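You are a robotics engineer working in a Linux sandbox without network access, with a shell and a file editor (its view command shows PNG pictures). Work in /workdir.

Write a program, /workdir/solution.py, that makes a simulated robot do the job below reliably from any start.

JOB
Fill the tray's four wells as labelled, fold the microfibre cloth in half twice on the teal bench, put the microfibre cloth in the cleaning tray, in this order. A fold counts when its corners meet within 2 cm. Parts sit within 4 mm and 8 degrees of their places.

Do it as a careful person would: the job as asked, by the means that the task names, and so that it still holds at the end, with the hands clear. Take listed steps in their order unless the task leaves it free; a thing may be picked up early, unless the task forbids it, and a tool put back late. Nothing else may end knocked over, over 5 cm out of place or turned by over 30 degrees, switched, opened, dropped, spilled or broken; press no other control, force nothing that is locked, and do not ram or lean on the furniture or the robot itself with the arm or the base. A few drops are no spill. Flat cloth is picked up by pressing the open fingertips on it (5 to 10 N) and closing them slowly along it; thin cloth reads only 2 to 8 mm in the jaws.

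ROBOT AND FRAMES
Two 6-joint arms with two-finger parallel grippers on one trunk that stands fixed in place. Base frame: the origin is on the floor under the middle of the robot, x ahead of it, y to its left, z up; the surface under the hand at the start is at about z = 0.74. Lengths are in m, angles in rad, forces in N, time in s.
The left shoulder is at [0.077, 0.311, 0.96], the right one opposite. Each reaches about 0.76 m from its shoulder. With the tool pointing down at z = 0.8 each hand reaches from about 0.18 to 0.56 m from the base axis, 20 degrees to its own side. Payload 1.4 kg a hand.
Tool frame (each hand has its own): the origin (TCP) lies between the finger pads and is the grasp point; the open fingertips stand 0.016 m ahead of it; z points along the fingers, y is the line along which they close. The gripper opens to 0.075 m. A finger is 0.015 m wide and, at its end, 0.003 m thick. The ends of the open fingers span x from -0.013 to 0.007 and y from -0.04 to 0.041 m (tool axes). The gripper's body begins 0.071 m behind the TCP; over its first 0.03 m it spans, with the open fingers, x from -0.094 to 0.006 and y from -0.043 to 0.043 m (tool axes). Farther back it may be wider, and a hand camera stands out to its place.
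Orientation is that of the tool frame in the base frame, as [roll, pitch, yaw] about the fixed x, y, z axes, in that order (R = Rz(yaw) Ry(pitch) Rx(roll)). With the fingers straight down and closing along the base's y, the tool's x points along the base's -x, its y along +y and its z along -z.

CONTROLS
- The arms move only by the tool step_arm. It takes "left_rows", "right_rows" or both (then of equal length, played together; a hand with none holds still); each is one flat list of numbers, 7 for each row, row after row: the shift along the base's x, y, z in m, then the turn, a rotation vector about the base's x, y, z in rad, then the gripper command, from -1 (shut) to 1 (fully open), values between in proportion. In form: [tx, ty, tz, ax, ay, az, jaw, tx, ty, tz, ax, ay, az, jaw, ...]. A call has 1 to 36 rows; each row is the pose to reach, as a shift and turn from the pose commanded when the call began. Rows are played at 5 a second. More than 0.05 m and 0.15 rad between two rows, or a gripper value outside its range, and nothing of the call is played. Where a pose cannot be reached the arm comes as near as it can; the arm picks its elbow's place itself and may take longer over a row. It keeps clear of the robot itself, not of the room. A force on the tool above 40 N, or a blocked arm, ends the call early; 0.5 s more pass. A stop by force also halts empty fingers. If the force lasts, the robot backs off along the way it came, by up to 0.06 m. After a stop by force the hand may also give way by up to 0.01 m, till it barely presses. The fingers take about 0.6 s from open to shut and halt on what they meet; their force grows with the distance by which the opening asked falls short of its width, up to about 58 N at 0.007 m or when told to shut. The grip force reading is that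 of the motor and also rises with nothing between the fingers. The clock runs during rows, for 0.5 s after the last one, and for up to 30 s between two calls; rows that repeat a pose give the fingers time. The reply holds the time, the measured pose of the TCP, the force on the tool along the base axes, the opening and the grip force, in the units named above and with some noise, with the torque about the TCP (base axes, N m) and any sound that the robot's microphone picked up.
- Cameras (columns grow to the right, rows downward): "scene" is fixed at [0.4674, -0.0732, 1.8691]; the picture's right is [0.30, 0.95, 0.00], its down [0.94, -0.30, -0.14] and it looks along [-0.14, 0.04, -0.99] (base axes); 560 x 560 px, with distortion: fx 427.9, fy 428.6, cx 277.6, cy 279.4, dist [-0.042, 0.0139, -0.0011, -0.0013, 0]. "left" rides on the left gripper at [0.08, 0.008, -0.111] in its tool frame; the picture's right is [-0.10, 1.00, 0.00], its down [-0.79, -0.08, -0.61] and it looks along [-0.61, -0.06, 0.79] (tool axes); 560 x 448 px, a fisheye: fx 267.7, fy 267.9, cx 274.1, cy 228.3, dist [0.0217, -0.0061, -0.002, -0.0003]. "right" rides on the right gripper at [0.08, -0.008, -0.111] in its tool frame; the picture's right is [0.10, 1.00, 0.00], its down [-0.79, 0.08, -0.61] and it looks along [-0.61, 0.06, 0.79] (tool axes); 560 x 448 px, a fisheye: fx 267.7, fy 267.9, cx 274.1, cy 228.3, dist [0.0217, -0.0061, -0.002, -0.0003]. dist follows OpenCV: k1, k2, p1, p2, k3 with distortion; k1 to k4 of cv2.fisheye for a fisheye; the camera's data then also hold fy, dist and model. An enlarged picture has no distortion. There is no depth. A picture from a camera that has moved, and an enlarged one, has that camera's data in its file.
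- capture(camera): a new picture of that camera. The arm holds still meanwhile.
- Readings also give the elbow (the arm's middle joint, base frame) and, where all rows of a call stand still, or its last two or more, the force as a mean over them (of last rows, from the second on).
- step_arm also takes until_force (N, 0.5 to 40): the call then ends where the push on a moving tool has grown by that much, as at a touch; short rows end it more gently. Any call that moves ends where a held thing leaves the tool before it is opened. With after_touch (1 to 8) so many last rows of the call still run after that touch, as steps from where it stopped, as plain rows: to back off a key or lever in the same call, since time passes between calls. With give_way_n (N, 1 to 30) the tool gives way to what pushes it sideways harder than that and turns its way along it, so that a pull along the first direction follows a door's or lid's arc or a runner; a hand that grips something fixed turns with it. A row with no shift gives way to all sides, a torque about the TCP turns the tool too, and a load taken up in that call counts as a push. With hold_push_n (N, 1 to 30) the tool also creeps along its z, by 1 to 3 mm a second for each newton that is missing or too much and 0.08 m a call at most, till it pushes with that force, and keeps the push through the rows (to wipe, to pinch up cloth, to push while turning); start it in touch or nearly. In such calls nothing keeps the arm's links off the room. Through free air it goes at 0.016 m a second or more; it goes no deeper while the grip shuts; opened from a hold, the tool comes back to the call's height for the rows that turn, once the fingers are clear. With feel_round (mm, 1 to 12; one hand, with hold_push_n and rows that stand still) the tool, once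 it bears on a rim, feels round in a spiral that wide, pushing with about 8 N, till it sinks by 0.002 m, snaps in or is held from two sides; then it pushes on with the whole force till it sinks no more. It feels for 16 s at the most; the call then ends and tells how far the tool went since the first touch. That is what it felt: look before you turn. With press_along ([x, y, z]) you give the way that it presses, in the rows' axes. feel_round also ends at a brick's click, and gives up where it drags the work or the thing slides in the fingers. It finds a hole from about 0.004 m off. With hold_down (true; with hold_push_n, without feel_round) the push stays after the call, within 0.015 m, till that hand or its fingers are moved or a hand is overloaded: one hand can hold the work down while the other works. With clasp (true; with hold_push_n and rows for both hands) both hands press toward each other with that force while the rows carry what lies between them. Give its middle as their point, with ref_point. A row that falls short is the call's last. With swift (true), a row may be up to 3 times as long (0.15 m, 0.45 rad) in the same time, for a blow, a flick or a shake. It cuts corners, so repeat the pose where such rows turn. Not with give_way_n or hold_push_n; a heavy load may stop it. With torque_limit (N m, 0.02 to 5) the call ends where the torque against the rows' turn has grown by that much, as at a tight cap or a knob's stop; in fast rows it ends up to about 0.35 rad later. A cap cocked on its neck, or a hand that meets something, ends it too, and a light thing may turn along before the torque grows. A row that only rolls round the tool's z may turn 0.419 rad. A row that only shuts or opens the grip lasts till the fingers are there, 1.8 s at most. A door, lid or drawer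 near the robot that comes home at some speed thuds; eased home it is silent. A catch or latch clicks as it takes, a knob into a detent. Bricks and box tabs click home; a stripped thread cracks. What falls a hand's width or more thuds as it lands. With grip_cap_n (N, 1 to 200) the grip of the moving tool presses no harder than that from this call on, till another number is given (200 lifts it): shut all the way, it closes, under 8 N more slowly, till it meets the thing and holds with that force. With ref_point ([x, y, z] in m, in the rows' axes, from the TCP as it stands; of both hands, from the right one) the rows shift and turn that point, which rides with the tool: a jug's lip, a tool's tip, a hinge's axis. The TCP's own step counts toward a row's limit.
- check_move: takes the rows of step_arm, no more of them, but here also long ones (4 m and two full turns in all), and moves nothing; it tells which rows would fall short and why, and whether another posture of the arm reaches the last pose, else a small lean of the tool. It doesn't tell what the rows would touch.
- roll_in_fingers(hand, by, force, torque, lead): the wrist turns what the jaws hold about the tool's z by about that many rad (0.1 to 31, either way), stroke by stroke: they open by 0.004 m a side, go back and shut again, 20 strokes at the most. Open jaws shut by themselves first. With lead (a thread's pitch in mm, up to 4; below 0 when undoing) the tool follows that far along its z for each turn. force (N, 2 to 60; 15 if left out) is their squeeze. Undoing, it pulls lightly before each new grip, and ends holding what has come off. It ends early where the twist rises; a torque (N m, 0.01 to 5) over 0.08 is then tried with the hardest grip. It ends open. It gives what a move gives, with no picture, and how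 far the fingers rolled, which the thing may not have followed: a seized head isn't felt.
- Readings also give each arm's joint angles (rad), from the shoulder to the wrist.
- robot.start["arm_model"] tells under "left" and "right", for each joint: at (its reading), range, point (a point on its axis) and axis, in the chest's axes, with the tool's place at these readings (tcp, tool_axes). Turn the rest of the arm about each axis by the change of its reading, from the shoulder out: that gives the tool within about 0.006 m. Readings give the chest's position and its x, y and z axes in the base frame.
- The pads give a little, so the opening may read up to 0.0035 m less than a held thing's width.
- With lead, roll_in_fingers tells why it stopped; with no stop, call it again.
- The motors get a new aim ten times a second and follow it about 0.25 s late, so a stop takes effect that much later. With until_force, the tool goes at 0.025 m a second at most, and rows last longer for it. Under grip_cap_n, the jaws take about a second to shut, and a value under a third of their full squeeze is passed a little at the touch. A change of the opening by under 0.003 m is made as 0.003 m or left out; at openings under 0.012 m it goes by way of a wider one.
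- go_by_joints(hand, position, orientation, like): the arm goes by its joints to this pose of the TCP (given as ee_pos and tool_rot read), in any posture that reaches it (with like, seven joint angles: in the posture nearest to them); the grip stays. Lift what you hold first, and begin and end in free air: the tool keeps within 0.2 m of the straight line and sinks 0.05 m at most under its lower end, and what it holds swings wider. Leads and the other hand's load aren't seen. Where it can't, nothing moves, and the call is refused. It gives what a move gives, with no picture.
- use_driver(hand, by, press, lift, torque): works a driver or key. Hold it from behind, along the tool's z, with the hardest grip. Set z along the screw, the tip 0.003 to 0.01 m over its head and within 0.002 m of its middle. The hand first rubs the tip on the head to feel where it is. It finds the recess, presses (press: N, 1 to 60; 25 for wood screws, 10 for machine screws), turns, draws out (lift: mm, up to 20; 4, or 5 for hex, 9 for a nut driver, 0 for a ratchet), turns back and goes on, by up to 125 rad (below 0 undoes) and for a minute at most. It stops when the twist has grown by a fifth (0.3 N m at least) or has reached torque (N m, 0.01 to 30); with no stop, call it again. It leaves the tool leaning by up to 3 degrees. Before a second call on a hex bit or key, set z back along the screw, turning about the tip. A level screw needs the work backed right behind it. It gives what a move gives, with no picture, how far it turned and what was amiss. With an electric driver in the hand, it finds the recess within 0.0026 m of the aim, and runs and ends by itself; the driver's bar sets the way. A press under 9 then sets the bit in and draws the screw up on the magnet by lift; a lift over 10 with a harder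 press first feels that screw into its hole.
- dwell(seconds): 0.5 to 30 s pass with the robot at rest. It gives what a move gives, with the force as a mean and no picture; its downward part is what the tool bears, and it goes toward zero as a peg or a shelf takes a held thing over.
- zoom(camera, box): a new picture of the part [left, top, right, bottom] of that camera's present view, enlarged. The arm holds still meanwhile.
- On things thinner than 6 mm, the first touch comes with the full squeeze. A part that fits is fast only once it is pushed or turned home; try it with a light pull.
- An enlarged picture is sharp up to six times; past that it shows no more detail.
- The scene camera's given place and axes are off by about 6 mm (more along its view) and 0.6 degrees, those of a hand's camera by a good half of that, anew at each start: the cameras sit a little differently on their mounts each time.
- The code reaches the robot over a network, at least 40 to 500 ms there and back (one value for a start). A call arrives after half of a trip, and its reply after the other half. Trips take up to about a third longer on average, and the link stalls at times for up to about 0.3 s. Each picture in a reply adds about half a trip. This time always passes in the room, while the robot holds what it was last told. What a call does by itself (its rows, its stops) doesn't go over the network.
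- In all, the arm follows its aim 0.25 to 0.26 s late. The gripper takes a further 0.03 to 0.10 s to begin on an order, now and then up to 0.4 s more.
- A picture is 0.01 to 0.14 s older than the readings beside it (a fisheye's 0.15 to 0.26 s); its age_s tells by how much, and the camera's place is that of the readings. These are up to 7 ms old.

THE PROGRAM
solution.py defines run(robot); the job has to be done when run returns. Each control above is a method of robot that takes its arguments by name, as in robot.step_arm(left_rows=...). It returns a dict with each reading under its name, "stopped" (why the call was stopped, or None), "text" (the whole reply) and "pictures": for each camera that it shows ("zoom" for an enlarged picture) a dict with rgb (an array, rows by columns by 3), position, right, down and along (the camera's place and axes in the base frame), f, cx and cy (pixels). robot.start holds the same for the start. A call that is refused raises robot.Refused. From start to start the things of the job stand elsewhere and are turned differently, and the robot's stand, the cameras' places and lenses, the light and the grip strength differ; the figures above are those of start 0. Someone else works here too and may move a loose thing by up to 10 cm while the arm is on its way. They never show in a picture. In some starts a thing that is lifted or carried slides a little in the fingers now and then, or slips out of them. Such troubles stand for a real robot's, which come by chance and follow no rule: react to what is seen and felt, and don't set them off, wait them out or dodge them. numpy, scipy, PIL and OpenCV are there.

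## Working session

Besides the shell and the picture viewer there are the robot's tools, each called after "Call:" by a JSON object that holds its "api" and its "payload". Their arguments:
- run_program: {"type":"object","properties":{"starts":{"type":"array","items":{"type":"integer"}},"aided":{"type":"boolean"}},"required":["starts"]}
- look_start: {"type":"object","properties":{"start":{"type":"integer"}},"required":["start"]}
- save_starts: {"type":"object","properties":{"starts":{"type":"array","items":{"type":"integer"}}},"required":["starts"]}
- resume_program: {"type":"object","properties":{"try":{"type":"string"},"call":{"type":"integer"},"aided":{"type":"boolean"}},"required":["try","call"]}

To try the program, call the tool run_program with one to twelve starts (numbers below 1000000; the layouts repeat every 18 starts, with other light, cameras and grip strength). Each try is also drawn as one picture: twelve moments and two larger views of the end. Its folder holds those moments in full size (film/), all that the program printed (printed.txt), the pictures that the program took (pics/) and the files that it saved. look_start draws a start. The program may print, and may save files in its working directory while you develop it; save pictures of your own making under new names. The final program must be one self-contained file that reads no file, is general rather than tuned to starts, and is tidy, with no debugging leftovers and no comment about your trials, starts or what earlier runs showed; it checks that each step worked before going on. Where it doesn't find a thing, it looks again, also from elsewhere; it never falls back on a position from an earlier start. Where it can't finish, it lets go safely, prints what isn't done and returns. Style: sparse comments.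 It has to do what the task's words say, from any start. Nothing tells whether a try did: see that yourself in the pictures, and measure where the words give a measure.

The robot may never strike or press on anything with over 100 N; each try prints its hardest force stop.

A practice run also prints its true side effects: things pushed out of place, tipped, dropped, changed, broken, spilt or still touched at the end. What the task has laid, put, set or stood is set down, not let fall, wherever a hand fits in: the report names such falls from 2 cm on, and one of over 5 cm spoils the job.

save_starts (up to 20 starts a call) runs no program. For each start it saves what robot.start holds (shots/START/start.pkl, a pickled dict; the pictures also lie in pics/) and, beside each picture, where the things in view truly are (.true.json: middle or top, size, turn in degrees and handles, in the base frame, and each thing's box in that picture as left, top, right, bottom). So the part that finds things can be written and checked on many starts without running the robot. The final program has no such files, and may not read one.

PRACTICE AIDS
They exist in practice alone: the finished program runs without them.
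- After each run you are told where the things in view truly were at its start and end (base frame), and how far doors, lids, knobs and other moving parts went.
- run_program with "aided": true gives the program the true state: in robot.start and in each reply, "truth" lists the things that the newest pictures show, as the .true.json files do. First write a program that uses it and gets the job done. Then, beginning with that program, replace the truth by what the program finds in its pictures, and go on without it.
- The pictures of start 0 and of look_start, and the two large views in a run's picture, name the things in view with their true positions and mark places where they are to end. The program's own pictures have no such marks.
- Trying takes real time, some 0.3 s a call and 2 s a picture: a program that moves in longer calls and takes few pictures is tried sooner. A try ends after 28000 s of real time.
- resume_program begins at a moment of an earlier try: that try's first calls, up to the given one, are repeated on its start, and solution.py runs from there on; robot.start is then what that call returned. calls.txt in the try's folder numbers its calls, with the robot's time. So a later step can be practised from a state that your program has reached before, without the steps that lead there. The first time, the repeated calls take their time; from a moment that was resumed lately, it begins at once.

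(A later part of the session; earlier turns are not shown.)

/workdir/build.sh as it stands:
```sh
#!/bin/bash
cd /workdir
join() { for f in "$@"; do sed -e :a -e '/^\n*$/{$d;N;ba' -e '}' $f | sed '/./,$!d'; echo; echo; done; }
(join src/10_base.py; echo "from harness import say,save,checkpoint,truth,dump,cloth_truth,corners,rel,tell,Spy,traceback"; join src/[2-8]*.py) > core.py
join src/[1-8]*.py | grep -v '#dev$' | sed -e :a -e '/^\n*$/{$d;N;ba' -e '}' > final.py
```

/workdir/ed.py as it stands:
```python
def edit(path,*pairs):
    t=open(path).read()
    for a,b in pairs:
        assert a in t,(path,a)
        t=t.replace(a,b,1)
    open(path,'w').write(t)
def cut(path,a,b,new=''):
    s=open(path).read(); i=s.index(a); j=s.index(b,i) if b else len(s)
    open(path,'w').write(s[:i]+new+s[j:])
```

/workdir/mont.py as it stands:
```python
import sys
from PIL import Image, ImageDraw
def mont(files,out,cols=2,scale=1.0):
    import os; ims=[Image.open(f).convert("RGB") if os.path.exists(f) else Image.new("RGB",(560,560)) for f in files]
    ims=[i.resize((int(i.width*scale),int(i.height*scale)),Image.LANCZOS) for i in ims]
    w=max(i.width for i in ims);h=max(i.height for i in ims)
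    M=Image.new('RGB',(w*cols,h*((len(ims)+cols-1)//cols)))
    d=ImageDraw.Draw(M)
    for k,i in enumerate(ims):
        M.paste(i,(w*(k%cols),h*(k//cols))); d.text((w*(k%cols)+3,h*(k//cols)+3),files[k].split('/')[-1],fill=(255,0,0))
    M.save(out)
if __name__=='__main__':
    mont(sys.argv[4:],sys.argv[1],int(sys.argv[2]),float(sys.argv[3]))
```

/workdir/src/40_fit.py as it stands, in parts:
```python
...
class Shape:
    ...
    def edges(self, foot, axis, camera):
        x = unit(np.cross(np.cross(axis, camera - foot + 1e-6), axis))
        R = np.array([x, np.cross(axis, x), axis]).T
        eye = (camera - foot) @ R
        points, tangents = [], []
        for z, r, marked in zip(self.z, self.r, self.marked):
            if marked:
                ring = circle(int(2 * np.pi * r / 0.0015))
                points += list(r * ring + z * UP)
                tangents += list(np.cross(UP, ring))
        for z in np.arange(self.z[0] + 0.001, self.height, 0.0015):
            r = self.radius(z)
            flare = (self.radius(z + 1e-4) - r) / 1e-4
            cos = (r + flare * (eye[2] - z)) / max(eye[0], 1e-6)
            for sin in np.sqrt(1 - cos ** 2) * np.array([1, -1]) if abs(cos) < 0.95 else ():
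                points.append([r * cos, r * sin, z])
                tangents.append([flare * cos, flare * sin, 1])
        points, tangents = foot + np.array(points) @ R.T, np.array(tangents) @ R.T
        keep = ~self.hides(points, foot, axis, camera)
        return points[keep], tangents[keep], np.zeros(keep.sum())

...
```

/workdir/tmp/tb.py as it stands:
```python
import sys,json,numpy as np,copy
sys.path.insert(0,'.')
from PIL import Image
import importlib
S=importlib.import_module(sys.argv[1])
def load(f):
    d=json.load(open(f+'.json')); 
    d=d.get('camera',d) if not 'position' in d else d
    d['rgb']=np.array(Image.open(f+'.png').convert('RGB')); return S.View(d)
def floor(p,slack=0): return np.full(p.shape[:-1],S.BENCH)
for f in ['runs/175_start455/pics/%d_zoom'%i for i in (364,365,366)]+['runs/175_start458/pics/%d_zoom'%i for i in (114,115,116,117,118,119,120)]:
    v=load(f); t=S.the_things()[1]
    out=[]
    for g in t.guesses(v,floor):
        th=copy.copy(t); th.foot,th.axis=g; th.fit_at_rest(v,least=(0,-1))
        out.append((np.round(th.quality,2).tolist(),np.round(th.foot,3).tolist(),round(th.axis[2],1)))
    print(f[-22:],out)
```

View /workdir/tmp/m.png

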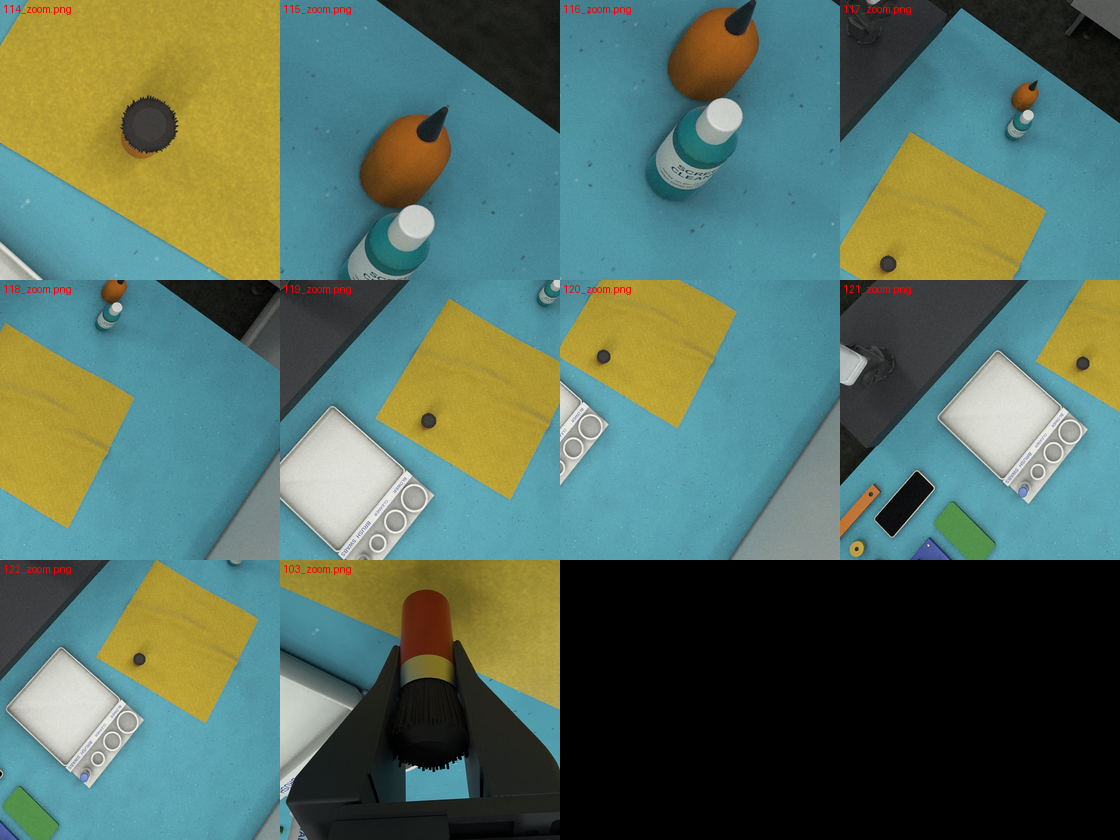

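```bash
cd /workdir && python - <<'E'
from ed import *
edit('src/40_fit.py',
("""        for z, r, marked in zip(self.z, self.r, self.marked):
            if marked:
""","""        from_above = eye[0] < 0.3 * eye[2]
        for z, r, marked in zip(self.z, self.r, self.marked):
            if marked or from_above and (z, r) == (self.height, self.widest):
"""))
E
./build.sh && python tmp/tb.py final; cat src/80_run.py; cat src/70_fold.py
```

```text
start455/pics/364_zoom [([0.89, 0.89], [0.428, 0.223, 0.74], np.float64(1.0))]
start455/pics/365_zoom [([0.87, 0.89], [0.429, 0.223, 0.74], np.float64(1.0))]
start455/pics/366_zoom [([0.64, 0.89], [0.428, 0.223, 0.74], np.float64(1.0))]
start458/pics/114_zoom [([0.41, 0.97], [0.39, -0.03, 0.74], np.float64(1.0))]
start458/pics/115_zoom [([0.36, 0.36], [0.341, 0.476, 0.74], np.float64(1.0))]
start458/pics/116_zoom []
start458/pics/117_zoom [([0.9, 0.97], [0.389, -0.029, 0.74], np.float64(1.0))]
start458/pics/118_zoom [([0.48, 0.55], [0.681, 0.506, 0.74], np.float64(1.0))]
start458/pics/119_zoom [([0.72, 0.94], [0.389, -0.029, 0.74], np.float64(1.0))]
start458/pics/120_zoom [([0.75, 0.95], [0.389, -0.029, 0.74], np.float64(1.0))]


# ---------------------------------------------------------------- the job

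def check_wells(room):
    room.find_tray()
    missing = [thing.name for thing in room.things if not room.in_well(thing)]
    if missing:
        raise Trouble('not seen in its well: ' + ', '.join(missing))


def run(robot):
    robot = Spy(robot) #dev
    steps = [(fill_wells, 'filling the wells'), (fold_once, 'the first fold'), (fold_again, 'the second fold'),
             (stow_cloth, 'putting the cloth in the tray'), (check_wells, 'the last check of the wells')]
    rig = Rig(robot)
    try:
        rig.calibrate()
        room = Room(rig)
        room.find_tray()
        while steps:
            steps[0][0](room)
            say('DONE',steps[0][1],'t',robot.t,'call',robot.n); checkpoint(room,rig,steps[0][0].__name__) #dev
            del steps[0]
        print('The job is done.')
    except Exception as trouble:
        say(traceback.format_exc()[-700:]) #dev
        print(f'Stopped: {trouble}. Not done: {", ".join(name for _, name in steps)}.')
        with contextlib.suppress(Trouble):
            let_down(rig)
    with contextlib.suppress(Trouble):
        rig.park(*rig.arms)
# ---------------------------------------------------------------- handling the cloth

SIDE = 0.317
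LAYER = 0.0013
WIDE = 0.074
STRIP_HEADING = 1.19
LEEWAYS = 0, 0, 0, 0, 0.002, 0.002, 0.004, 0.004, 0.008, 0.02


def left_of(ahead):
    return heading(ahead + np.pi / 2)


def toe(R):
    """From the TCP to the fingertips' lowest point."""
    return R @ [np.clip(0.0015 - 0.08 * R[2, 0], -0.004, 0.007), 0.0, 0.0155]


def fingertips(arm):
    p, R = arm.pose()
    return p + toe(R)


def bear_on(rig, poses, force):
    """Lower hands to poses at which the fingertips touch, and push; returns the aims that do so."""
    aims = {}
    for arm, (p, R) in poses.items():
        steps = arm.aims(line(arm.state(), (p, R, arm.jaw), 0.006))
        push = arm.strain(-force * UP)
        aims[arm] = steps + [(steps[-1][0] + push * min(1, k / 3), arm.jaw) for k in range(1, 6)]
    rig.send(aims, free=False, grip_cap_n=200)
    say('bore',*[np.round((arm.pose()[0]-p)*1e3) for arm,(p,R) in poses.items()]) #dev
    return {arm: steps[-1][0] for arm, steps in aims.items()}


def descent(arm, p, R, jaw):
    heights = 0.014, 0.021, 0.028, 0.036, 0.053, 0.072, 0.85 - p[2]
    return eased(arm, [(p + height * UP, R, jaw) for height in heights])[::-1]


def land(rig, sheet, spots, jaw, force):
    """Press the fingertips on spots of a sheet, given with the hands' rotations."""
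    poses = {arm: (spot - toe(R), R) for arm, (spot, R) in spots.items()}
    rig.swing({arm: descent(arm, *pose, jaw)[0] for arm, pose in poses.items()})
    for arm in poses:
        rig.look(arm)
    rig.play({arm: descent(arm, *pose, jaw) for arm, pose in poses.items()})
    say('land',*[np.round((arm.pose()[0]-p)*1e3) for arm,(p,R) in poses.items()]) #dev
    rig.settle({arm: (p + 0.011 * UP, R) for arm, (p, R) in poses.items()}, 0.0012, 3)
    sheet.check_unmoved()
    return bear_on(rig, poses, force)


def gather(rig, aims, pace, wait=None):
    """Close the fingers slowly while they push; a stop drops the push, so it is put back."""
    for _ in range(5):
        starts = {arm: arm.opening + 3 * pace * (arm is wait) for arm in aims}
        count = int(max(starts.values()) / pace) + 5
        if not rig.send({arm: [(aim, float(np.clip(starts[arm] - k * pace, 0, arm.opening))) for k in range(count)]
                         for arm, aim in aims.items()}, free=False):
            return
        wait = None


def unpinch(rig, arms):
    """Open pinches while they push on the bench, which spreads the gathered cloth again."""
    aims = bear_on(rig, {arm: (at(fingertips(arm), BENCH + LAYER) - toe(R), R) for arm in arms for R in [arm.pose()[1]]}, 5)
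    for _ in range(3):
        if not rig.send({arm: [(aim, min(WIDE, arm.opening + 0.008 * k)) for k in range(1, 12)] for arm, aim in aims.items()}, free=False):
            break
    rig.rise(*arms)


def astride(pin, R, jaw, step):
    """The pose with the left fingertip on a spot and the right one a step lower."""
    R = rot(step / max(jaw, 0.02) * heading(yaw_tilt(R)[0])) @ R
    return pin - toe(R) - jaw / 2 * R[:, 1], R, jaw


def work_fingers(rig, arm, pin, R, jaw, force, step=0.0):
    """Bring the pushing fingers slowly to an opening, while the left one stays on its spot."""
    push = arm.strain(-force * UP)
    for _ in range(4):
        jaws = [*np.linspace(arm.opening, jaw, int(abs(arm.opening - jaw) / 0.004) + 2)[1:], jaw, jaw, jaw, jaw]
        aims = arm.aims([astride(pin, R, width, step) for width in jaws])
        if not rig.send({arm: [(aim + push, width) for aim, width in aims]}, free=False):
            return


def holding(arm, layers=1):
    return 0.0008 * layers < arm.opening < 0.016


def eased(arm, path):
    """A path with the hand turned as little as its reach needs."""
    nudges = [np.zeros(3)] + [size * way for size in (0.04, 0.08, 0.14) for way in np.vstack([np.eye(3), -np.eye(3)])[::-1]]
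    turn, poses = np.eye(3), []
    for p, R, jaw in path:
        turn = next((rot(n) @ turn for n in nudges if reaches(arm, [(p, rot(n) @ turn @ R, jaw)], 0.001)), turn)
        poses.append((p, turn @ R, jaw))
    return poses


def follow(rig, paths, rest=1):
    """Play paths; a hand that comes too near the robot's body goes on a little farther out."""
    for _ in range(3):
        stop = rig.play({arm: eased(arm, path) for arm, path in paths.items()}, rest=rest)
        near = [arm for arm in paths if arm.pose()[0][0] < 0.38]
        if stop != 'out of reach' or not near:
            break
        for arm, path in paths.items():
            done = np.argmin([norm(p - arm.pose()[0]) + abs(jaw - arm.jaw) for p, _, jaw in path])
            paths[arm] = [(p + 0.008 * X * (arm in near), R, jaw) for p, R, jaw in path[done:]]
    return stop


def open_hands(rig, poses):
    follow(rig, {arm: line(arm.state(), pose, rows=4) for arm, pose in poses.items()}, rest=2)
    shut = {arm: jaw for arm, (_, _, jaw) in poses.items() if arm.opening < jaw - 0.005}
    if shut:
        rig.grip(shut, free=False)


class Grip:
    """Hands on one edge of the cloth, moved as one through stations.

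    A station is the fingertips' middle, the cloth's heading and the fingers' lean along it.
    """

    def __init__(self, rig, arms, ahead):
        self.rig, self.arms = rig, arms
        middle, back = np.mean([fingertips(arm) for arm in arms], axis=0), rot(-ahead * UP)
        self.seats = {arm: (back @ (arm.pose()[0] - middle), back @ arm.pose()[1]) for arm in arms}
        self.station = np.r_[middle, ahead, 0.0]

    def poses(self, station):
        turns = {arm: rot(station[3] * UP) @ rot([0, -station[4] * (0.7 if arm.side > 0 else 1), 0]) for arm in self.arms}
        return {arm: (station[:3] + turns[arm] @ p, turns[arm] @ R, 0.0) for arm, (p, R) in self.seats.items()}

    def reaches(self, station):
        return all(reaches(arm, [pose], 0.006) for arm, pose in self.poses(station).items())

    def carry(self, stations, step=0.02):
        """Go through stations, leaning more where the reach needs it."""
        rows = [self.station]
        for goal in stations:
            change = goal - rows[-1]
            count = int(max(norm(change[:3]) / step, np.abs(change[3:5]).max() / 0.07)) + 1
            rows += list(rows[-1] + change * np.arange(1, count + 1)[:, None] / count)
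        rows = np.array(rows[1:])
        for row in rows:
            while not self.reaches(row) and row[4] < 1.1:
                row[4] += 0.05
        apart = np.abs(np.arange(len(rows))[:, None] - np.arange(len(rows)))
        rows[:, 4] = (rows[:, 4] - 0.07 * apart).max(1)
        stop = self.rig.play({arm: [self.poses(row)[arm] for row in rows] for arm in self.arms})
        self.station = rows[-1]
        self.check(stop)

    def swerve(self, middle, ahead):
        """Draw the edge round to a new middle and heading while the hands keep their own."""
        paths = {arm: [] for arm in self.arms}
        for arm, (p, R, _) in self.poses(self.station).items():
            tips = p + toe(R) - self.station[:3]
            for s in np.arange(1, 21) / 20:
                turned = rot(s * (ahead - self.station[3]) * UP) @ tips
                paths[arm].append((p + s * (middle - self.station[:3]) + turned - tips, R, 0.0))
        self.station[3] = ahead
        self.check(follow(self.rig, paths))

    def check(self, stop):
        if stop and stop != 'out of reach':
            raise Trouble(stop)
        if not all(holding(arm) for arm in self.arms):
            raise Trouble('the cloth is not in the hand')

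    def let_go(self, jaw):
        opened = {arm: (p + jaw / 2 * abs(R[2, 1]) * UP, R, jaw) for arm in self.arms for p, R in [arm.pose()]}
        open_hands(self.rig, opened)
        paths = {}
        for arm, (p, R, _) in opened.items():
            clear = p - 0.03 * R[:, 2] - 0.02 * heading(self.station[3])
            paths[arm] = route([arm.state(), (clear, R, jaw), (clear + [0, 0.04 * (arm.side > 0), 0.08], R, jaw)], step=0.012)
        follow(self.rig, paths)


def upright(arm, spot, yaw=None):
    """The hand's rotation that reaches a spot with the least lean."""
    out = unit(at(spot - arm.shoulder, 0))
    leans = [rot(lean * np.cross(out, UP)) @ tool(bearing(out) if yaw is None else yaw) for lean in (0.12, 0.3, 0.5, 0.7)]
    return next((R for R in leans if reaches(arm, [(spot + h * UP, R, 0) for h in (0.015, 0.11)], 0.015)), leans[-1])


def slide(rig, sheet, strokes):
    """Press on a sheet and drag it; a stroke holds the fingertips' first and last place and the hand's rotation."""
    land(rig, sheet, {arm: (spot, R) for arm, (spot, _, R) in strokes.items()}, 0.0, 5)
    aims = {}
    for arm, (_, goal, R) in strokes.items():
        steps = arm.aims(line(arm.state(), (at(goal, fingertips(arm)[2]) - toe(R), R, 0.0), 0.008, 0.06))
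        push = arm.strain(-5 * UP)
        aims[arm] = [(aim + push, 0.0) for aim, _ in steps + steps[-1:] * 2]
    rig.send(aims, free=False)
    rig.rise(*strokes)


def draw_near(room, sheet):
    """Slide the open cloth with two fingertips to where both hands reach its sides."""
    goal = np.array([0.45, np.clip(sheet.centre[1], room.tray.p[1] + 0.31, 0.08), 0])
    shift, strokes = at(goal - sheet.centre, 0), {}
    for arm, corner in zip(room.rig.arms, sheet.corners):
        spots = at(corner - 0.03 * arm.side * sheet.across, BENCH + LAYER) + np.arange(0.03, 0.2, 0.005)[:, None] * sheet.along
        spot = next((p for p in spots if room.margin(p + shift) > 0.02 and (p + shift)[0] > 0.29), spots[-1])
        strokes[arm] = spot, spot + shift + 0.007 * unit(shift), upright(arm, spot)
    slide(room.rig, sheet, strokes)


def spread(rig, sheet, centre, ahead):
    """Pull a sheet's ends apart, so that it lies round a centre and faces a heading."""
    ends = sheet.corners[[0, 3]].mean(0), sheet.corners[[1, 2]].mean(0)
    way, strokes = unit(ends[0] - ends[1]), {}
    for arm, end in zip(rig.arms, ends):
        for inset in np.arange(0.03, 0.14, 0.015):
            spot = at(end - arm.side * inset * way, BENCH + 2 * LAYER)
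            goal = at(centre + arm.side * (SIDE / 2 + 0.008 - inset) * left_of(ahead), spot[2])
            R = upright(arm, max(spot, goal, key=lambda p: norm(p - arm.shoulder)), min(ahead - 0.3, 0.95) if arm is rig.left else None)
            if reaches(arm, [(p + h * UP, R, 0) for p in (spot, goal) for h in (0.015, 0.11)], 0.01):
                strokes[arm] = spot, goal, R
                break
    if not strokes:
        raise OutOfReach('no hand reaches the cloth')
    slide(rig, sheet, strokes)


def smooth(rig, sheet):
    """Pull the open cloth's shorter diagonal straight."""
    near_left, near_right, far_right, far_left = sheet.corners
    ends = min((near_left, far_right), (far_left, near_right), key=lambda pair: norm(pair[0] - pair[1]))
    way, slack, strokes = unit(ends[0] - ends[1]), np.sqrt(2) * SIDE - norm(ends[0] - ends[1]), {}
    for arm, end in zip(rig.arms, ends):
        pull = arm.side * (slack / 2 + 0.008) * way
        spots = at(end, BENCH + LAYER) - np.arange(0.04, 0.16, 0.01)[:, None] * arm.side * way
        spot = next((p for p in spots if norm((p + pull - arm.shoulder)[:2]) < 0.6 and (p + pull)[0] > 0.29), spots[-1])
        strokes[arm] = spot, spot + pull, upright(arm, max(spot, spot + pull, key=lambda p: norm(p - arm.shoulder)))
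    slide(rig, sheet, strokes)


def first_pinches(rig, sheet):
    ahead = bearing(sheet.along)
    return {arm: (at(ends.mean(0) - arm.side * 0.022 * sheet.across, BENCH + LAYER), tool(ahead - arm.side * np.pi / 2, tilt))
            for arm, ends, tilt in zip(rig.arms, (sheet.corners[[0, 3]], sheet.corners[[1, 2]]), (-0.03, 0.14))}


def within_reach(room, sheet):
    return all(reaches(arm, [(spot + h * UP, R, 0) for h in (0.016, 0.12)], 0.012)
               and room.hand_clearance([(spot - toe(R) + 0.002 * UP, R, WIDE)]) > 0.005
               for arm, (spot, R) in first_pinches(room.rig, sheet).items())


def first_fold(room, sheet):
    """Pinch the middle line at both ends, lift it and lay the two halves down together."""
    rig = room.rig
    gather(rig, land(rig, sheet, first_pinches(rig, sheet), WIDE, 8), 0.005, wait=rig.right)
    say('pinched',*[round(a.opening*1e3,1) for a in rig.arms]) #dev
    if not all(holding(arm, 3) for arm in rig.arms):
        unpinch(rig, rig.arms)
        raise Trouble('the fingers slipped on the cloth')
    grip = Grip(rig, rig.arms, bearing(sheet.along))
    grip.carry([grip.station + [0, 0, 0.15, 0, 0]], 0.015)
    lay_first(room, grip)


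def strip_place(room):
    """Where the once-folded cloth is to lie."""
    return np.array([0.472, np.clip(room.tray.p[1] + 0.34, 0.045, 0.08), BENCH])


def lay_first(room, grip):
    end = strip_place(room) - [0.06, 0.005, 0]
    lay = [np.r_[end + run * heading(0.8) + height * UP, 0.8, 0.65]
           for run, height in ((0.2, 0.155), (0.195, 0.128), (0.12, 0.103), (0, 0.014))]
    grip.carry(lay[:1])
    grip.carry(lay[1:], 0.012)
    grip.swerve(end + [0.04, -0.04, 0.012], STRIP_HEADING)
    grip.let_go(0.03)
< truncated lines 328-409 >
...dle."""
        nearest = np.abs(self.run - 0.6 * self.crest + 0.0052 - bias).argmin()
        return at(self.edge[nearest], BENCH + np.clip(self.headroom - 0.011, 0.005, 0.007))


class SecondGrip(Grip):
    """The right hand's pinch on the folded edge and the left hand's clamp on the open one.

    The pinch has drawn a loop into the jaws, so the clamp leads it by that much, at the station's last angle from above.
    """

    LOOP = 0.033

    def __init__(self, rig, ahead, span):
        self.rig, self.arms, self.span = rig, rig.arms, span
        self.turns = [rot(-ahead * UP) @ arm.pose()[1] for arm in rig.arms]
        self.station = np.r_[fingertips(rig.right) + (span / 2 - 0.012) * left_of(ahead), ahead, 0.0, 0.0]

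    def poses(self, station):
        middle, (ahead, lean, swing) = station[:3], station[3:]
        left, right = (rot(ahead * UP) @ rot([0, -share * lean, 0]) @ R for share, R in zip((0.3, 1), self.turns))
        half = self.span / 2 * left_of(ahead)
        lead = self.LOOP * (np.cos(swing) * UP - np.sin(swing) * heading(ahead))
        tips = rot(ahead * UP) @ rot([0, -lean, 0]) @ toe(self.turns[1])
        return {self.rig.left: blade(middle + half + lead, left, 0.0), self.rig.right: (middle - half - tips, right, 0.0)}

    def let_go(self, jaw):
        left, right = self.arms
        (p, R), (q, Q) = left.pose(), right.pose()
        tip, out, back = p + R @ [0.008, 0, 0.017], left_of(self.station[3] - 0.1), -heading(self.station[3])
        q = q + jaw / 2 * abs(Q[2, 1]) * UP
        open_hands(self.rig, {left: blade(tip, R, 0.016), right: (q, Q, jaw)})
        q = q - 0.03 * Q[:, 2] + 0.02 * back
        follow(self.rig, {left: unthread(left, tip, out),
                          right: route([right.state(), (q, Q, jaw), (q + 0.01 * back + 0.08 * UP, Q, jaw)], step=0.012)})


def start_ruck(rig, strip, shift):
    """Push up a small ruck in the open edge, so that both layers will arch as one."""
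    arm, way = rig.left, unit(strip.corners[2] - strip.corners[3])
    spot = at(strip.corners[2:].mean(0) + shift * way - 0.018 * strip.along, BENCH + 2 * LAYER)
    R = tool(bearing(way) - np.pi / 2, 0.1)
    aim = land(rig, strip, {arm: (spot, R)}, 0.048, 8)[arm]
    rig.send({arm: [(aim, jaw) for jaw in (0.045, 0.042, 0.04, 0.04, 0.04, 0.04)]}, free=False)
    follow(rig, {arm: line(arm.state(), (arm.pose()[0] + 0.04 * UP, R, arm.jaw), 0.008)})
    rig.park(arm)


def pinch_fold(rig, strip):
    """Pinch the middle of the folded edge."""
    spot = at(strip.centre - (strip.depth / 2 - 0.02) * strip.along, BENCH + 2 * LAYER)
    gather(rig, land(rig, strip, {rig.right: (spot, tool(bearing(strip.along), 0.6))}, WIDE, 9), 0.012)
    say('pinched',round(rig.right.opening*1e3,1),'aim 0') #dev


def raise_arch(rig, strip, leeway):
    """Lift the pinch until the open edge arches enough for a finger, or arches badly."""
    arm = rig.right
    p, R = arm.pose()
    for height in np.arange(0.032, 0.052 + leeway, 0.0035):
        if rig.move(arm, p + height * UP, R, 0.0, step=0.008) or not holding(arm, 3):
            raise Trouble('the fingers missed the cloth')
        rig.park(rig.left)
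        edge = open_edge(rig, strip)
        say('lift',round(height*1e3),int(norm(edge[-1]-edge[0])*1e3)) #dev
        if norm(edge[-1] - edge[0]) < SIDE - 0.03:
            face_edge(rig, strip.centre + strip.depth / 2 * strip.along, bearing(-strip.across))
            arch = Arch(edge_in_space(rig, edge))
            if rig.robot.truth: say('  true',np.round((corners(rig)[[3,0,2,1]]-arch.spot(0))@heading(arch.ahead)*1e3)) #dev
            if arch.headroom > 0.012 or not arch.is_even(leeway + 0.004):
                return arch
    raise Trouble('the open edge does not rise')


def clamp_edge(rig, strip, arch, bias):
    """Clamp both layers of the open edge and lift them; returns how far its middle is from the clamp, if that shows."""
    arm, spot = rig.left, at(arch.spot(bias), BENCH + 0.005)
    for turn in arch.ahead + np.arange(0, 0.9, 0.03):
        R, into = flat(turn), -left_of(turn)
        if reaches(arm, [blade(spot + z * UP + run * into, R, WIDE) for z in (0, 0.06) for run in (-0.04, 0.02)], 0.003):
            break
    else:
        raise OutOfReach('the left hand cannot reach the open edge')
    rig.swing({arm: blade(spot - 0.035 * into + 0.05 * UP, R, WIDE)})
    rig.move(arm, *blade(spot - 0.025 * into + 0.004 * UP, R, WIDE), step=0.015)
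    rig.settle({arm: blade(spot - 0.015 * into, R, WIDE)}, 0.001, 3)
    rig.move(arm, *blade(spot + 0.016 * into, R, WIDE), step=0.006)
    top = arch.spot(bias) + 0.016 * into
    rig.move(arm, *blade(top, R, WIDE), step=0.006)
    for _ in range(3):
        jaw = arm.opening
        if not rig.play({arm: [blade(top, R, jaw * max(0, 1 - k / 8)) for k in range(1, 11)]}, free=False):
            break
    rig.move(arm, *blade(at(top, max(top[2] + 0.015, BENCH + 0.06)), R, 0.0), step=0.008)
    if arm.opening < 0.002:
        raise Trouble('the fingers missed the open edge')
    edge, (p, R) = open_edge(rig, strip), arm.pose()
    chord = edge[-1] - edge[0]
    off = (edge[0] + chord / 2 - p - R @ [0.008, 0, 0.001]) @ unit(chord) - 0.0013
    say('level off %.1f chord %d open %.1f'%(off*1e3,norm(chord)*1e3,arm.opening*1e3),rig.robot.truth and np.round((corners(rig)[[3,0,2,1]]-p-R@[0.008,0,0.001])@unit(chord)*1e3)) #dev
    return off if norm(chord) > 0.235 else None


def let_down(rig):
    """Lower what the hands hold to the bench, open them and draw them back."""
    low = [arm for arm in rig.arms if arm.pose()[0][2] < BENCH + 0.2]
    shut = [arm for arm in low if arm.jaw < 0.01]
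    lying = [arm for arm in low if abs(arm.pose()[1][2, 1]) > 0.5]
    try:
        if shut:
            drops = {arm: max(0.0, fingertips(arm)[2] - BENCH - 0.012) for arm in shut}
            follow(rig, {arm: line(arm.state(), (arm.pose()[0] - drop * UP, arm.pose()[1], arm.jaw), 0.012)
                         for arm, drop in drops.items()})
        for arm in lying:
            p, R = arm.pose()
            tip, out, jaw = p + R @ [0.008, arm.opening / 2, 0.017], -unit(at(R[:, 2], 0)), max(arm.jaw, 0.018)
            open_hands(rig, {arm: blade(tip, R, jaw)})
            follow(rig, {arm: unthread(arm, tip, out)})
        pinching = [arm for arm in shut if arm not in lying and holding(arm)]
        if pinching:
            unpinch(rig, pinching)
    except OutOfReach:
        rig.grip({arm: max(arm.jaw, 0.03) for arm in low})


@contextlib.contextmanager
def attempt(rig):
    """A step on the cloth; if it fails, the cloth is laid down for another try."""
    try:
        yield
    except (Trouble, ValueError) as trouble:
        print(f'Trying again: {trouble}.')
        say('AGAIN',trouble,traceback.format_exc()[-500:] if not isinstance(trouble,Trouble) else '') #dev
        let_down(rig)


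def fold_once(room):
    rig, smoothings = room.rig, 0
    for _ in range(12):
        sheet = Sheet(rig)
        tell('sheet',sheet) #dev
        if sheet.folds():
            return
        with attempt(rig):
            if norm(sheet.corners - np.roll(sheet.corners, 1, 0)).min() < SIDE - 0.021 - 0.004 * smoothings:
                smoothings += 1
                smooth(rig, sheet)
            elif within_reach(room, sheet):
                first_fold(room, sheet)
            else:
                draw_near(room, sheet)
    raise Trouble('the first fold does not come about')


def beyond(value, slack, most):
    """What a number or vector has beyond some slack, up to a limit."""
    size = np.linalg.norm(value)
    return value * np.clip(size - slack, 0, most) / (size + 1e-12)


def straightened(room):
    """The folded cloth, pulled straight in its place if it is still a strip."""
    for tries_left in range(4, -1, -1):
        strip = Sheet(room.rig, STRIP_HEADING)
        tell('strip',strip) #dev
        near_left, near_right, far_right, far_left = strip.corners
        straight = min(norm(far_left - far_right), norm(near_left - near_right) + 0.008) > SIDE - 0.012
        shift, turn = at(strip_place(room) - strip.centre, 0), STRIP_HEADING - bearing(strip.along)
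        if strip.folds() == 2 or not tries_left or straight and norm(shift) < 0.035 and abs(turn) < 0.25:
            return strip
        with attempt(room.rig):
            spread(room.rig, strip, strip.centre + beyond(shift, 0.012, 0.06), bearing(strip.along) + beyond(turn, 0.12, 0.3))


def lay_second(room, grip):
    """Level the two grips, lift the strip and lay its halves down together."""
    room.rig.play({arm: line(arm.state(), pose, 0.01, rows=6) for arm, pose in grip.poses(grip.station).items()})
    ends = np.array([0.348, 0.06, BENCH]) + np.arange(0, 0.06, 0.002)[:, None] * X
    end = next((p for p in ends if room.margin(p) > 0.052), ends[-1])
    grip.carry([np.r_[at(grip.station, BENCH + 0.15), grip.station[3:]]], 0.015)
    lay = [np.r_[end + run * X + height * UP, 0, lean, swing] for run, height, lean, swing in
           ((0.243, 0.15, 0.1, 0), (0.237, 0.107, 0.1, 0), (0.158, 0.083, 0.2, 0.1), (0.09, 0.053, 0.45, 0.7),
            (0.04, 0.018, 0.75, 1.35), (0, 0.012, 0.8, 1.45))]
    grip.carry(lay[:2])
    if room.rig.robot.truth: cloth_truth(room.rig,0,True); p,R=room.rig.left.pose(); say('hang',np.round((corners(room.rig)-p-R@[0.008,0,0.001])*1e3).astype(int).T.tolist(),np.round((corners(room.rig)[:,2]-BENCH)*1e3)) #dev
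    grip.carry(lay[2:], 0.012)
    grip.let_go(0.036)


def fold_again(room):
    """Lift the strip by the middles of both long edges; a try that would fold it askew is broken off."""
    rig, shift, bias = room.rig, 0.003, 0.0
    strip = straightened(room)
    checkpoint((room,strip),rig,'f1') #dev
    for leeway in LEEWAYS:
        if strip.folds() != 1:
            break
        with attempt(rig):
            start_ruck(rig, strip, shift)
            pinch_fold(rig, strip)
            arch = raise_arch(rig, strip, leeway)
            if not arch.is_even(leeway):
                shift = np.clip(shift - 0.35 * arch.crest, -0.012, 0.015)
                raise Trouble('the open edge does not arch evenly')
            off = clamp_edge(rig, strip, arch, bias)
            if off is None and not leeway:
                raise Trouble('the open edge does not hang straight')
            if off and abs(off) > 0.005 + leeway / 3:
                bias = np.clip(bias + 0.5 * off, -0.006, 0.006)
                raise Trouble('the clamp is not on the middle of the open edge')
            lay_second(room, SecondGrip(rig, arch.ahead, strip.depth - 0.039))
        strip = straightened(room)
    if strip.folds() != 2:
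        raise Trouble('the second fold does not come about')


# ---------------------------------------------------------------- the cloth into the tray

def tow_path(room, start, ahead):
    """The right hand's way into the basin, turning as the packet trails behind it."""
    come = (start - room.tray.p) @ room.tray.R[:, 1]
    stations = [start, start + 0.022 * UP - 0.012 * heading(ahead)]
    stations += [room.tray.place(Tray.BASIN + [x, y, z]) for x, y, z in
                 ((-0.015, 0.135, 0.036), (-0.015, 0.06, 0.033), (-0.002, -0.03, 0.02), (0.008, -0.079, 0.005)) if y < come]
    tail, path = at(start, 0) + 0.11 * heading(ahead), []
    for p, _, _ in route([(station, DOWN, 0) for station in stations], step=0.008):
        way, out = unit(tail - at(p, 0)), unit(at(p - room.rig.right.shoulder, 0))
        tail = at(p, 0) + 0.11 * way
        R = rot(0.15 * np.cross(out, UP)) @ tool(min(bearing(way), bearing(out) + 1.9))
        path.append((p - toe(R), R, 0.0))
    return path


def tow_into_tray(room, packet):
    """Pinch the packet at its last fold, with one finger beside its closed side, and draw it over the rim into the basin.

    Returns the heading from that fold to the packet's open end.
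    """
    rig, arm, ahead = room.rig, room.rig.right, bearing(packet.along)
    along, across = np.array([packet.along, packet.across]) @ (packet.points - packet.centre).T
    nose = np.percentile(along[(np.abs(across + 0.015) < 0.035) & (along < 0)], 70)
    side = across[along < nose + 0.03].min()
    pin = at(packet.centre + (nose + 0.016) * packet.along + (side + WIDE - 0.005) * packet.across, BENCH + 0.003)
    R, thickness = tool(ahead, 0.15), 3 * LAYER
    p, rolled, _ = astride(pin, R, WIDE, thickness)
    land(rig, packet, {arm: (p + toe(rolled), rolled)}, WIDE, 9)
    work_fingers(rig, arm, pin, R, 0.0, 9, thickness)
    say('took %.1f'%(arm.opening*1e3),rig.robot.truth and cloth_truth(rig,ahead,True,'took')) #dev
    if arm.opening > 0.002:
        rig.play({arm: tow_path(room, fingertips(arm), ahead)})
        say('towed %.1f'%(arm.opening*1e3),rig.robot.truth and cloth_truth(rig,1.45,True,'towed')) #dev
        pin, R = at(fingertips(arm), BENCH + Tray.FLOOR + 0.003), arm.pose()[1]
        if holding(arm):
            bear_on(rig, {arm: (pin - toe(R), R)}, 5)
    if holding(arm):
        work_fingers(rig, arm, pin, R, 0.06, 5)
    rig.move(arm, arm.pose()[0] + 0.08 * UP, step=0.01)
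    return yaw_tilt(R)[0]


def overhang(room, packet):
    """The shift that would bring the packet wholly into the basin, or into its middle if it is too big."""
    local = ((packet.points - room.tray.place(Tray.BASIN)) @ room.tray.R)[:, :2]
    low, high = local.min(0), local.max(0)
    say('extent',np.round(low*1e3),np.round(high*1e3)) #dev
    sticks_out = np.maximum(high, -low) > Tray.HALF[1] + 0.012
    return room.tray.R[:, :2] @ (-(low + high) / 2 * sticks_out)


def tuck_in(room, packet, shift):
    """Press on the packet and slide it farther into the basin."""
    arm, tray = room.rig.right, room.tray
    spot, goal = (tray.place(Tray.BASIN + np.clip(at((p - tray.place(Tray.BASIN)) @ tray.R, 0.006), -0.065, 0.065))
                  for p in (packet.centre, packet.centre + 1.15 * shift))
    for yaw in (1.2, 0.6, 0.0):
        R = upright(arm, spot, yaw)
        poses = [(p + h * UP - toe(R), R, 0.0) for p in (spot, goal) for h in (0, 0.05, 0.1)]
        if reaches(arm, poses) and room.clearance(np.vstack([p + hand_points(0) @ R.T for p, _, _ in poses]), tray) > 0.015:
            return slide(room.rig, packet, {arm: (spot, goal, R)})
    raise OutOfReach('the right hand cannot reach into the basin')


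def stow_cloth(room):
    rig, ahead, tucks = room.rig, 0.15, 0
    for tries_left in range(6, -1, -1):
        with contextlib.suppress(Trouble):
            room.find_tray()
        packet = Sheet(rig, ahead, BENCH + 0.006)
        tell('packet',packet) #dev
        shift = overhang(room, packet)
        if norm(shift) < 0.02 + 0.015 * tucks:
            return
        if not tries_left:
            raise Trouble('the cloth does not go into the basin')
        with attempt(rig):
            if norm(shift) > 0.07 or tucks > 1:
                ahead = tow_into_tray(room, packet)
            else:
                tucks += 1
                tuck_in(room, packet, shift)
```

```bash
cd /workdir && for s in 456 457 459; do ls runs/175_start$s/pics | grep zoom.png | tail -14 | tr '\n' ' '; echo; done; diff src_bak172/70_fold.py src_bak175/70_fold.py | wc -l
```

```text
422_zoom.png 425_zoom.png 436_zoom.png 446_zoom.png 448_zoom.png 450_zoom.png 455_zoom.png 467_zoom.png 469_zoom.png 471_zoom.png 472_zoom.png 473_zoom.png 474_zoom.png 475_zoom.png 
523_zoom.png 526_zoom.png 536_zoom.png 547_zoom.png 549_zoom.png 551_zoom.png 556_zoom.png 567_zoom.png 569_zoom.png 571_zoom.png 572_zoom.png 573_zoom.png 574_zoom.png 575_zoom.png 
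605_zoom.png 608_zoom.png 618_zoom.png 629_zoom.png 631_zoom.png 633_zoom.png 638_zoom.png 649_zoom.png 651_zoom.png 653_zoom.png 654_zoom.png 655_zoom.png 656_zoom.png 657_zoom.png 
165
```

```bash
cd /workdir && cp final.py solution.py && python -c "import solution" && cat src/60_sheet.py | sed -n 1,110p; python mont.py tmp/m.png 4 0.7 runs/175_start456/pics/{446,450,467,471}_zoom.png runs/175_start457/pics/{547,551,567,571}_zoom.png runs/175_start459/pics/{629,633,649,653}_zoom.png
```

```text
# ---------------------------------------------------------------- seeing the cloth

def yellow(rgb):
    r, g, b = channels(rgb)
    return (b < 0.7 * g) & (g > 0.66 * r) & (g < 1.04 * r) & (r > 35)


def outlines(view, z):
    """The outlines of the cloth's visible parts on the bench, counter-clockwise, the largest first."""
    labels = ndimage.label(ndimage.binary_opening(yellow(view.rgb)))[0]
    sizes, rings = np.bincount(labels.ravel())[1:], []
    for label in np.argsort(-sizes):
        if sizes[label] < 150:
            break
        mask = ndimage.binary_fill_holes(labels == label + 1).astype(np.float32)
        fine = cv2.resize(cv2.GaussianBlur(mask, (0, 0), 0.6), None, fx=2, fy=2) > 0.4
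        contour = max(cv2.findContours(fine.astype(np.uint8), cv2.RETR_EXTERNAL, cv2.CHAIN_APPROX_NONE)[0], key=len)
        ring = view.ground(contour[:, 0] / 2 - 0.25, z)
        rings.append(ring if cv2.contourArea(ring[:, :2].astype(np.float32), True) > 0 else ring[::-1])
    return rings


def sharp_corner(points, outward):
    """The outline's corner that sticks out farthest in a direction."""
    i = np.argmax(points @ outward)
    ring = np.roll(points, -i, 0)
    lines = []
    for side in (ring[:len(ring) // 2], ring[:len(ring) // 2:-1]):
        reach = np.maximum.accumulate(norm(side - ring[0]))
        near = side[(reach > 0.003) & (reach < 0.016), :2]
        if len(near) < 5:
            return ring[0]
        lines.append((near.mean(0), np.linalg.svd(near - near.mean(0), full_matrices=False)[2][0]))
    (a, u), (b, v) = lines
    M = np.array([u, -v]).T
    if abs(np.linalg.det(M)) < 0.5:
        return ring[0]
    corner = at(a + u * np.linalg.solve(M, b - a)[0], ring[0, 2])
    return corner if norm(corner - ring[0]) < 0.005 else ring[0]


def quad(points, ahead=0.0):
    """Corners near left, near right, far right and far left, as seen along the heading ahead."""
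    turn = np.radians(cv2.minAreaRect(points[:, :2].astype(np.float32) * 1000)[2])
    turn = ahead + wrap(4 * (turn - ahead)) / 4
    return np.array([sharp_corner(points, heading(turn + k * np.pi / 4)) for k in (3, 5, 7, 1)])


class Sheet:
    """The cloth as it lies, seen from above with the arms out of the way."""

    def __init__(self, rig, ahead=0.0, z=BENCH + 0.001):
        self.rig = rig
        for elsewhere in (False, True, False):
            rig.park(*rig.arms, elsewhere=elsewhere)
            rings = outlines(rig.overhead(), z)
            if rings:
                self.frame = np.vstack([rings[0] + 0.03 * way for way in circle(4)])
                rings = outlines(rig.overhead(self.frame), z)
                if rings:
                    break
        else:
            raise Trouble('the cloth is not to be seen')
        self.points = rings[0]
        self.area = cv2.contourArea(self.points[:, :2].astype(np.float32) * 1000) / 1e6
        self.corners = near_left, near_right, far_right, far_left = quad(self.points, ahead)
        self.centre = self.corners.mean(0)
        self.across = unit(far_left - far_right + near_left - near_right)
        self.along = np.cross(self.across, UP)
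        self.depth = (far_left + far_right - near_left - near_right) @ self.along / 2
        self.width = (far_left + near_left - far_right - near_right) @ self.across / 2

    def folds(self):
        """How many times the cloth is folded, going by its size."""
        short, long = sorted([self.depth, self.width])
        return 0 if short > 0.19 else 1 if long > 0.2 or self.area > 0.03 else 2

    def check_unmoved(self):
        view = self.rig.overhead(self.frame)
        inward = unit(self.centre - self.points)
        inner, outer = (view.project(self.points + way * 0.008 * inward) for way in (1, -1))
        bench, cloth = (mask(view.rgb).astype(np.float32) for mask in (teal, yellow))
        wrong = sample(bench, inner).sum() + sample(cloth, outer).sum()
        if wrong > 0.1 * (sample(cloth, inner).sum() + sample(bench, outer).sum()):
            raise Trouble('the cloth is no longer where it was')
```

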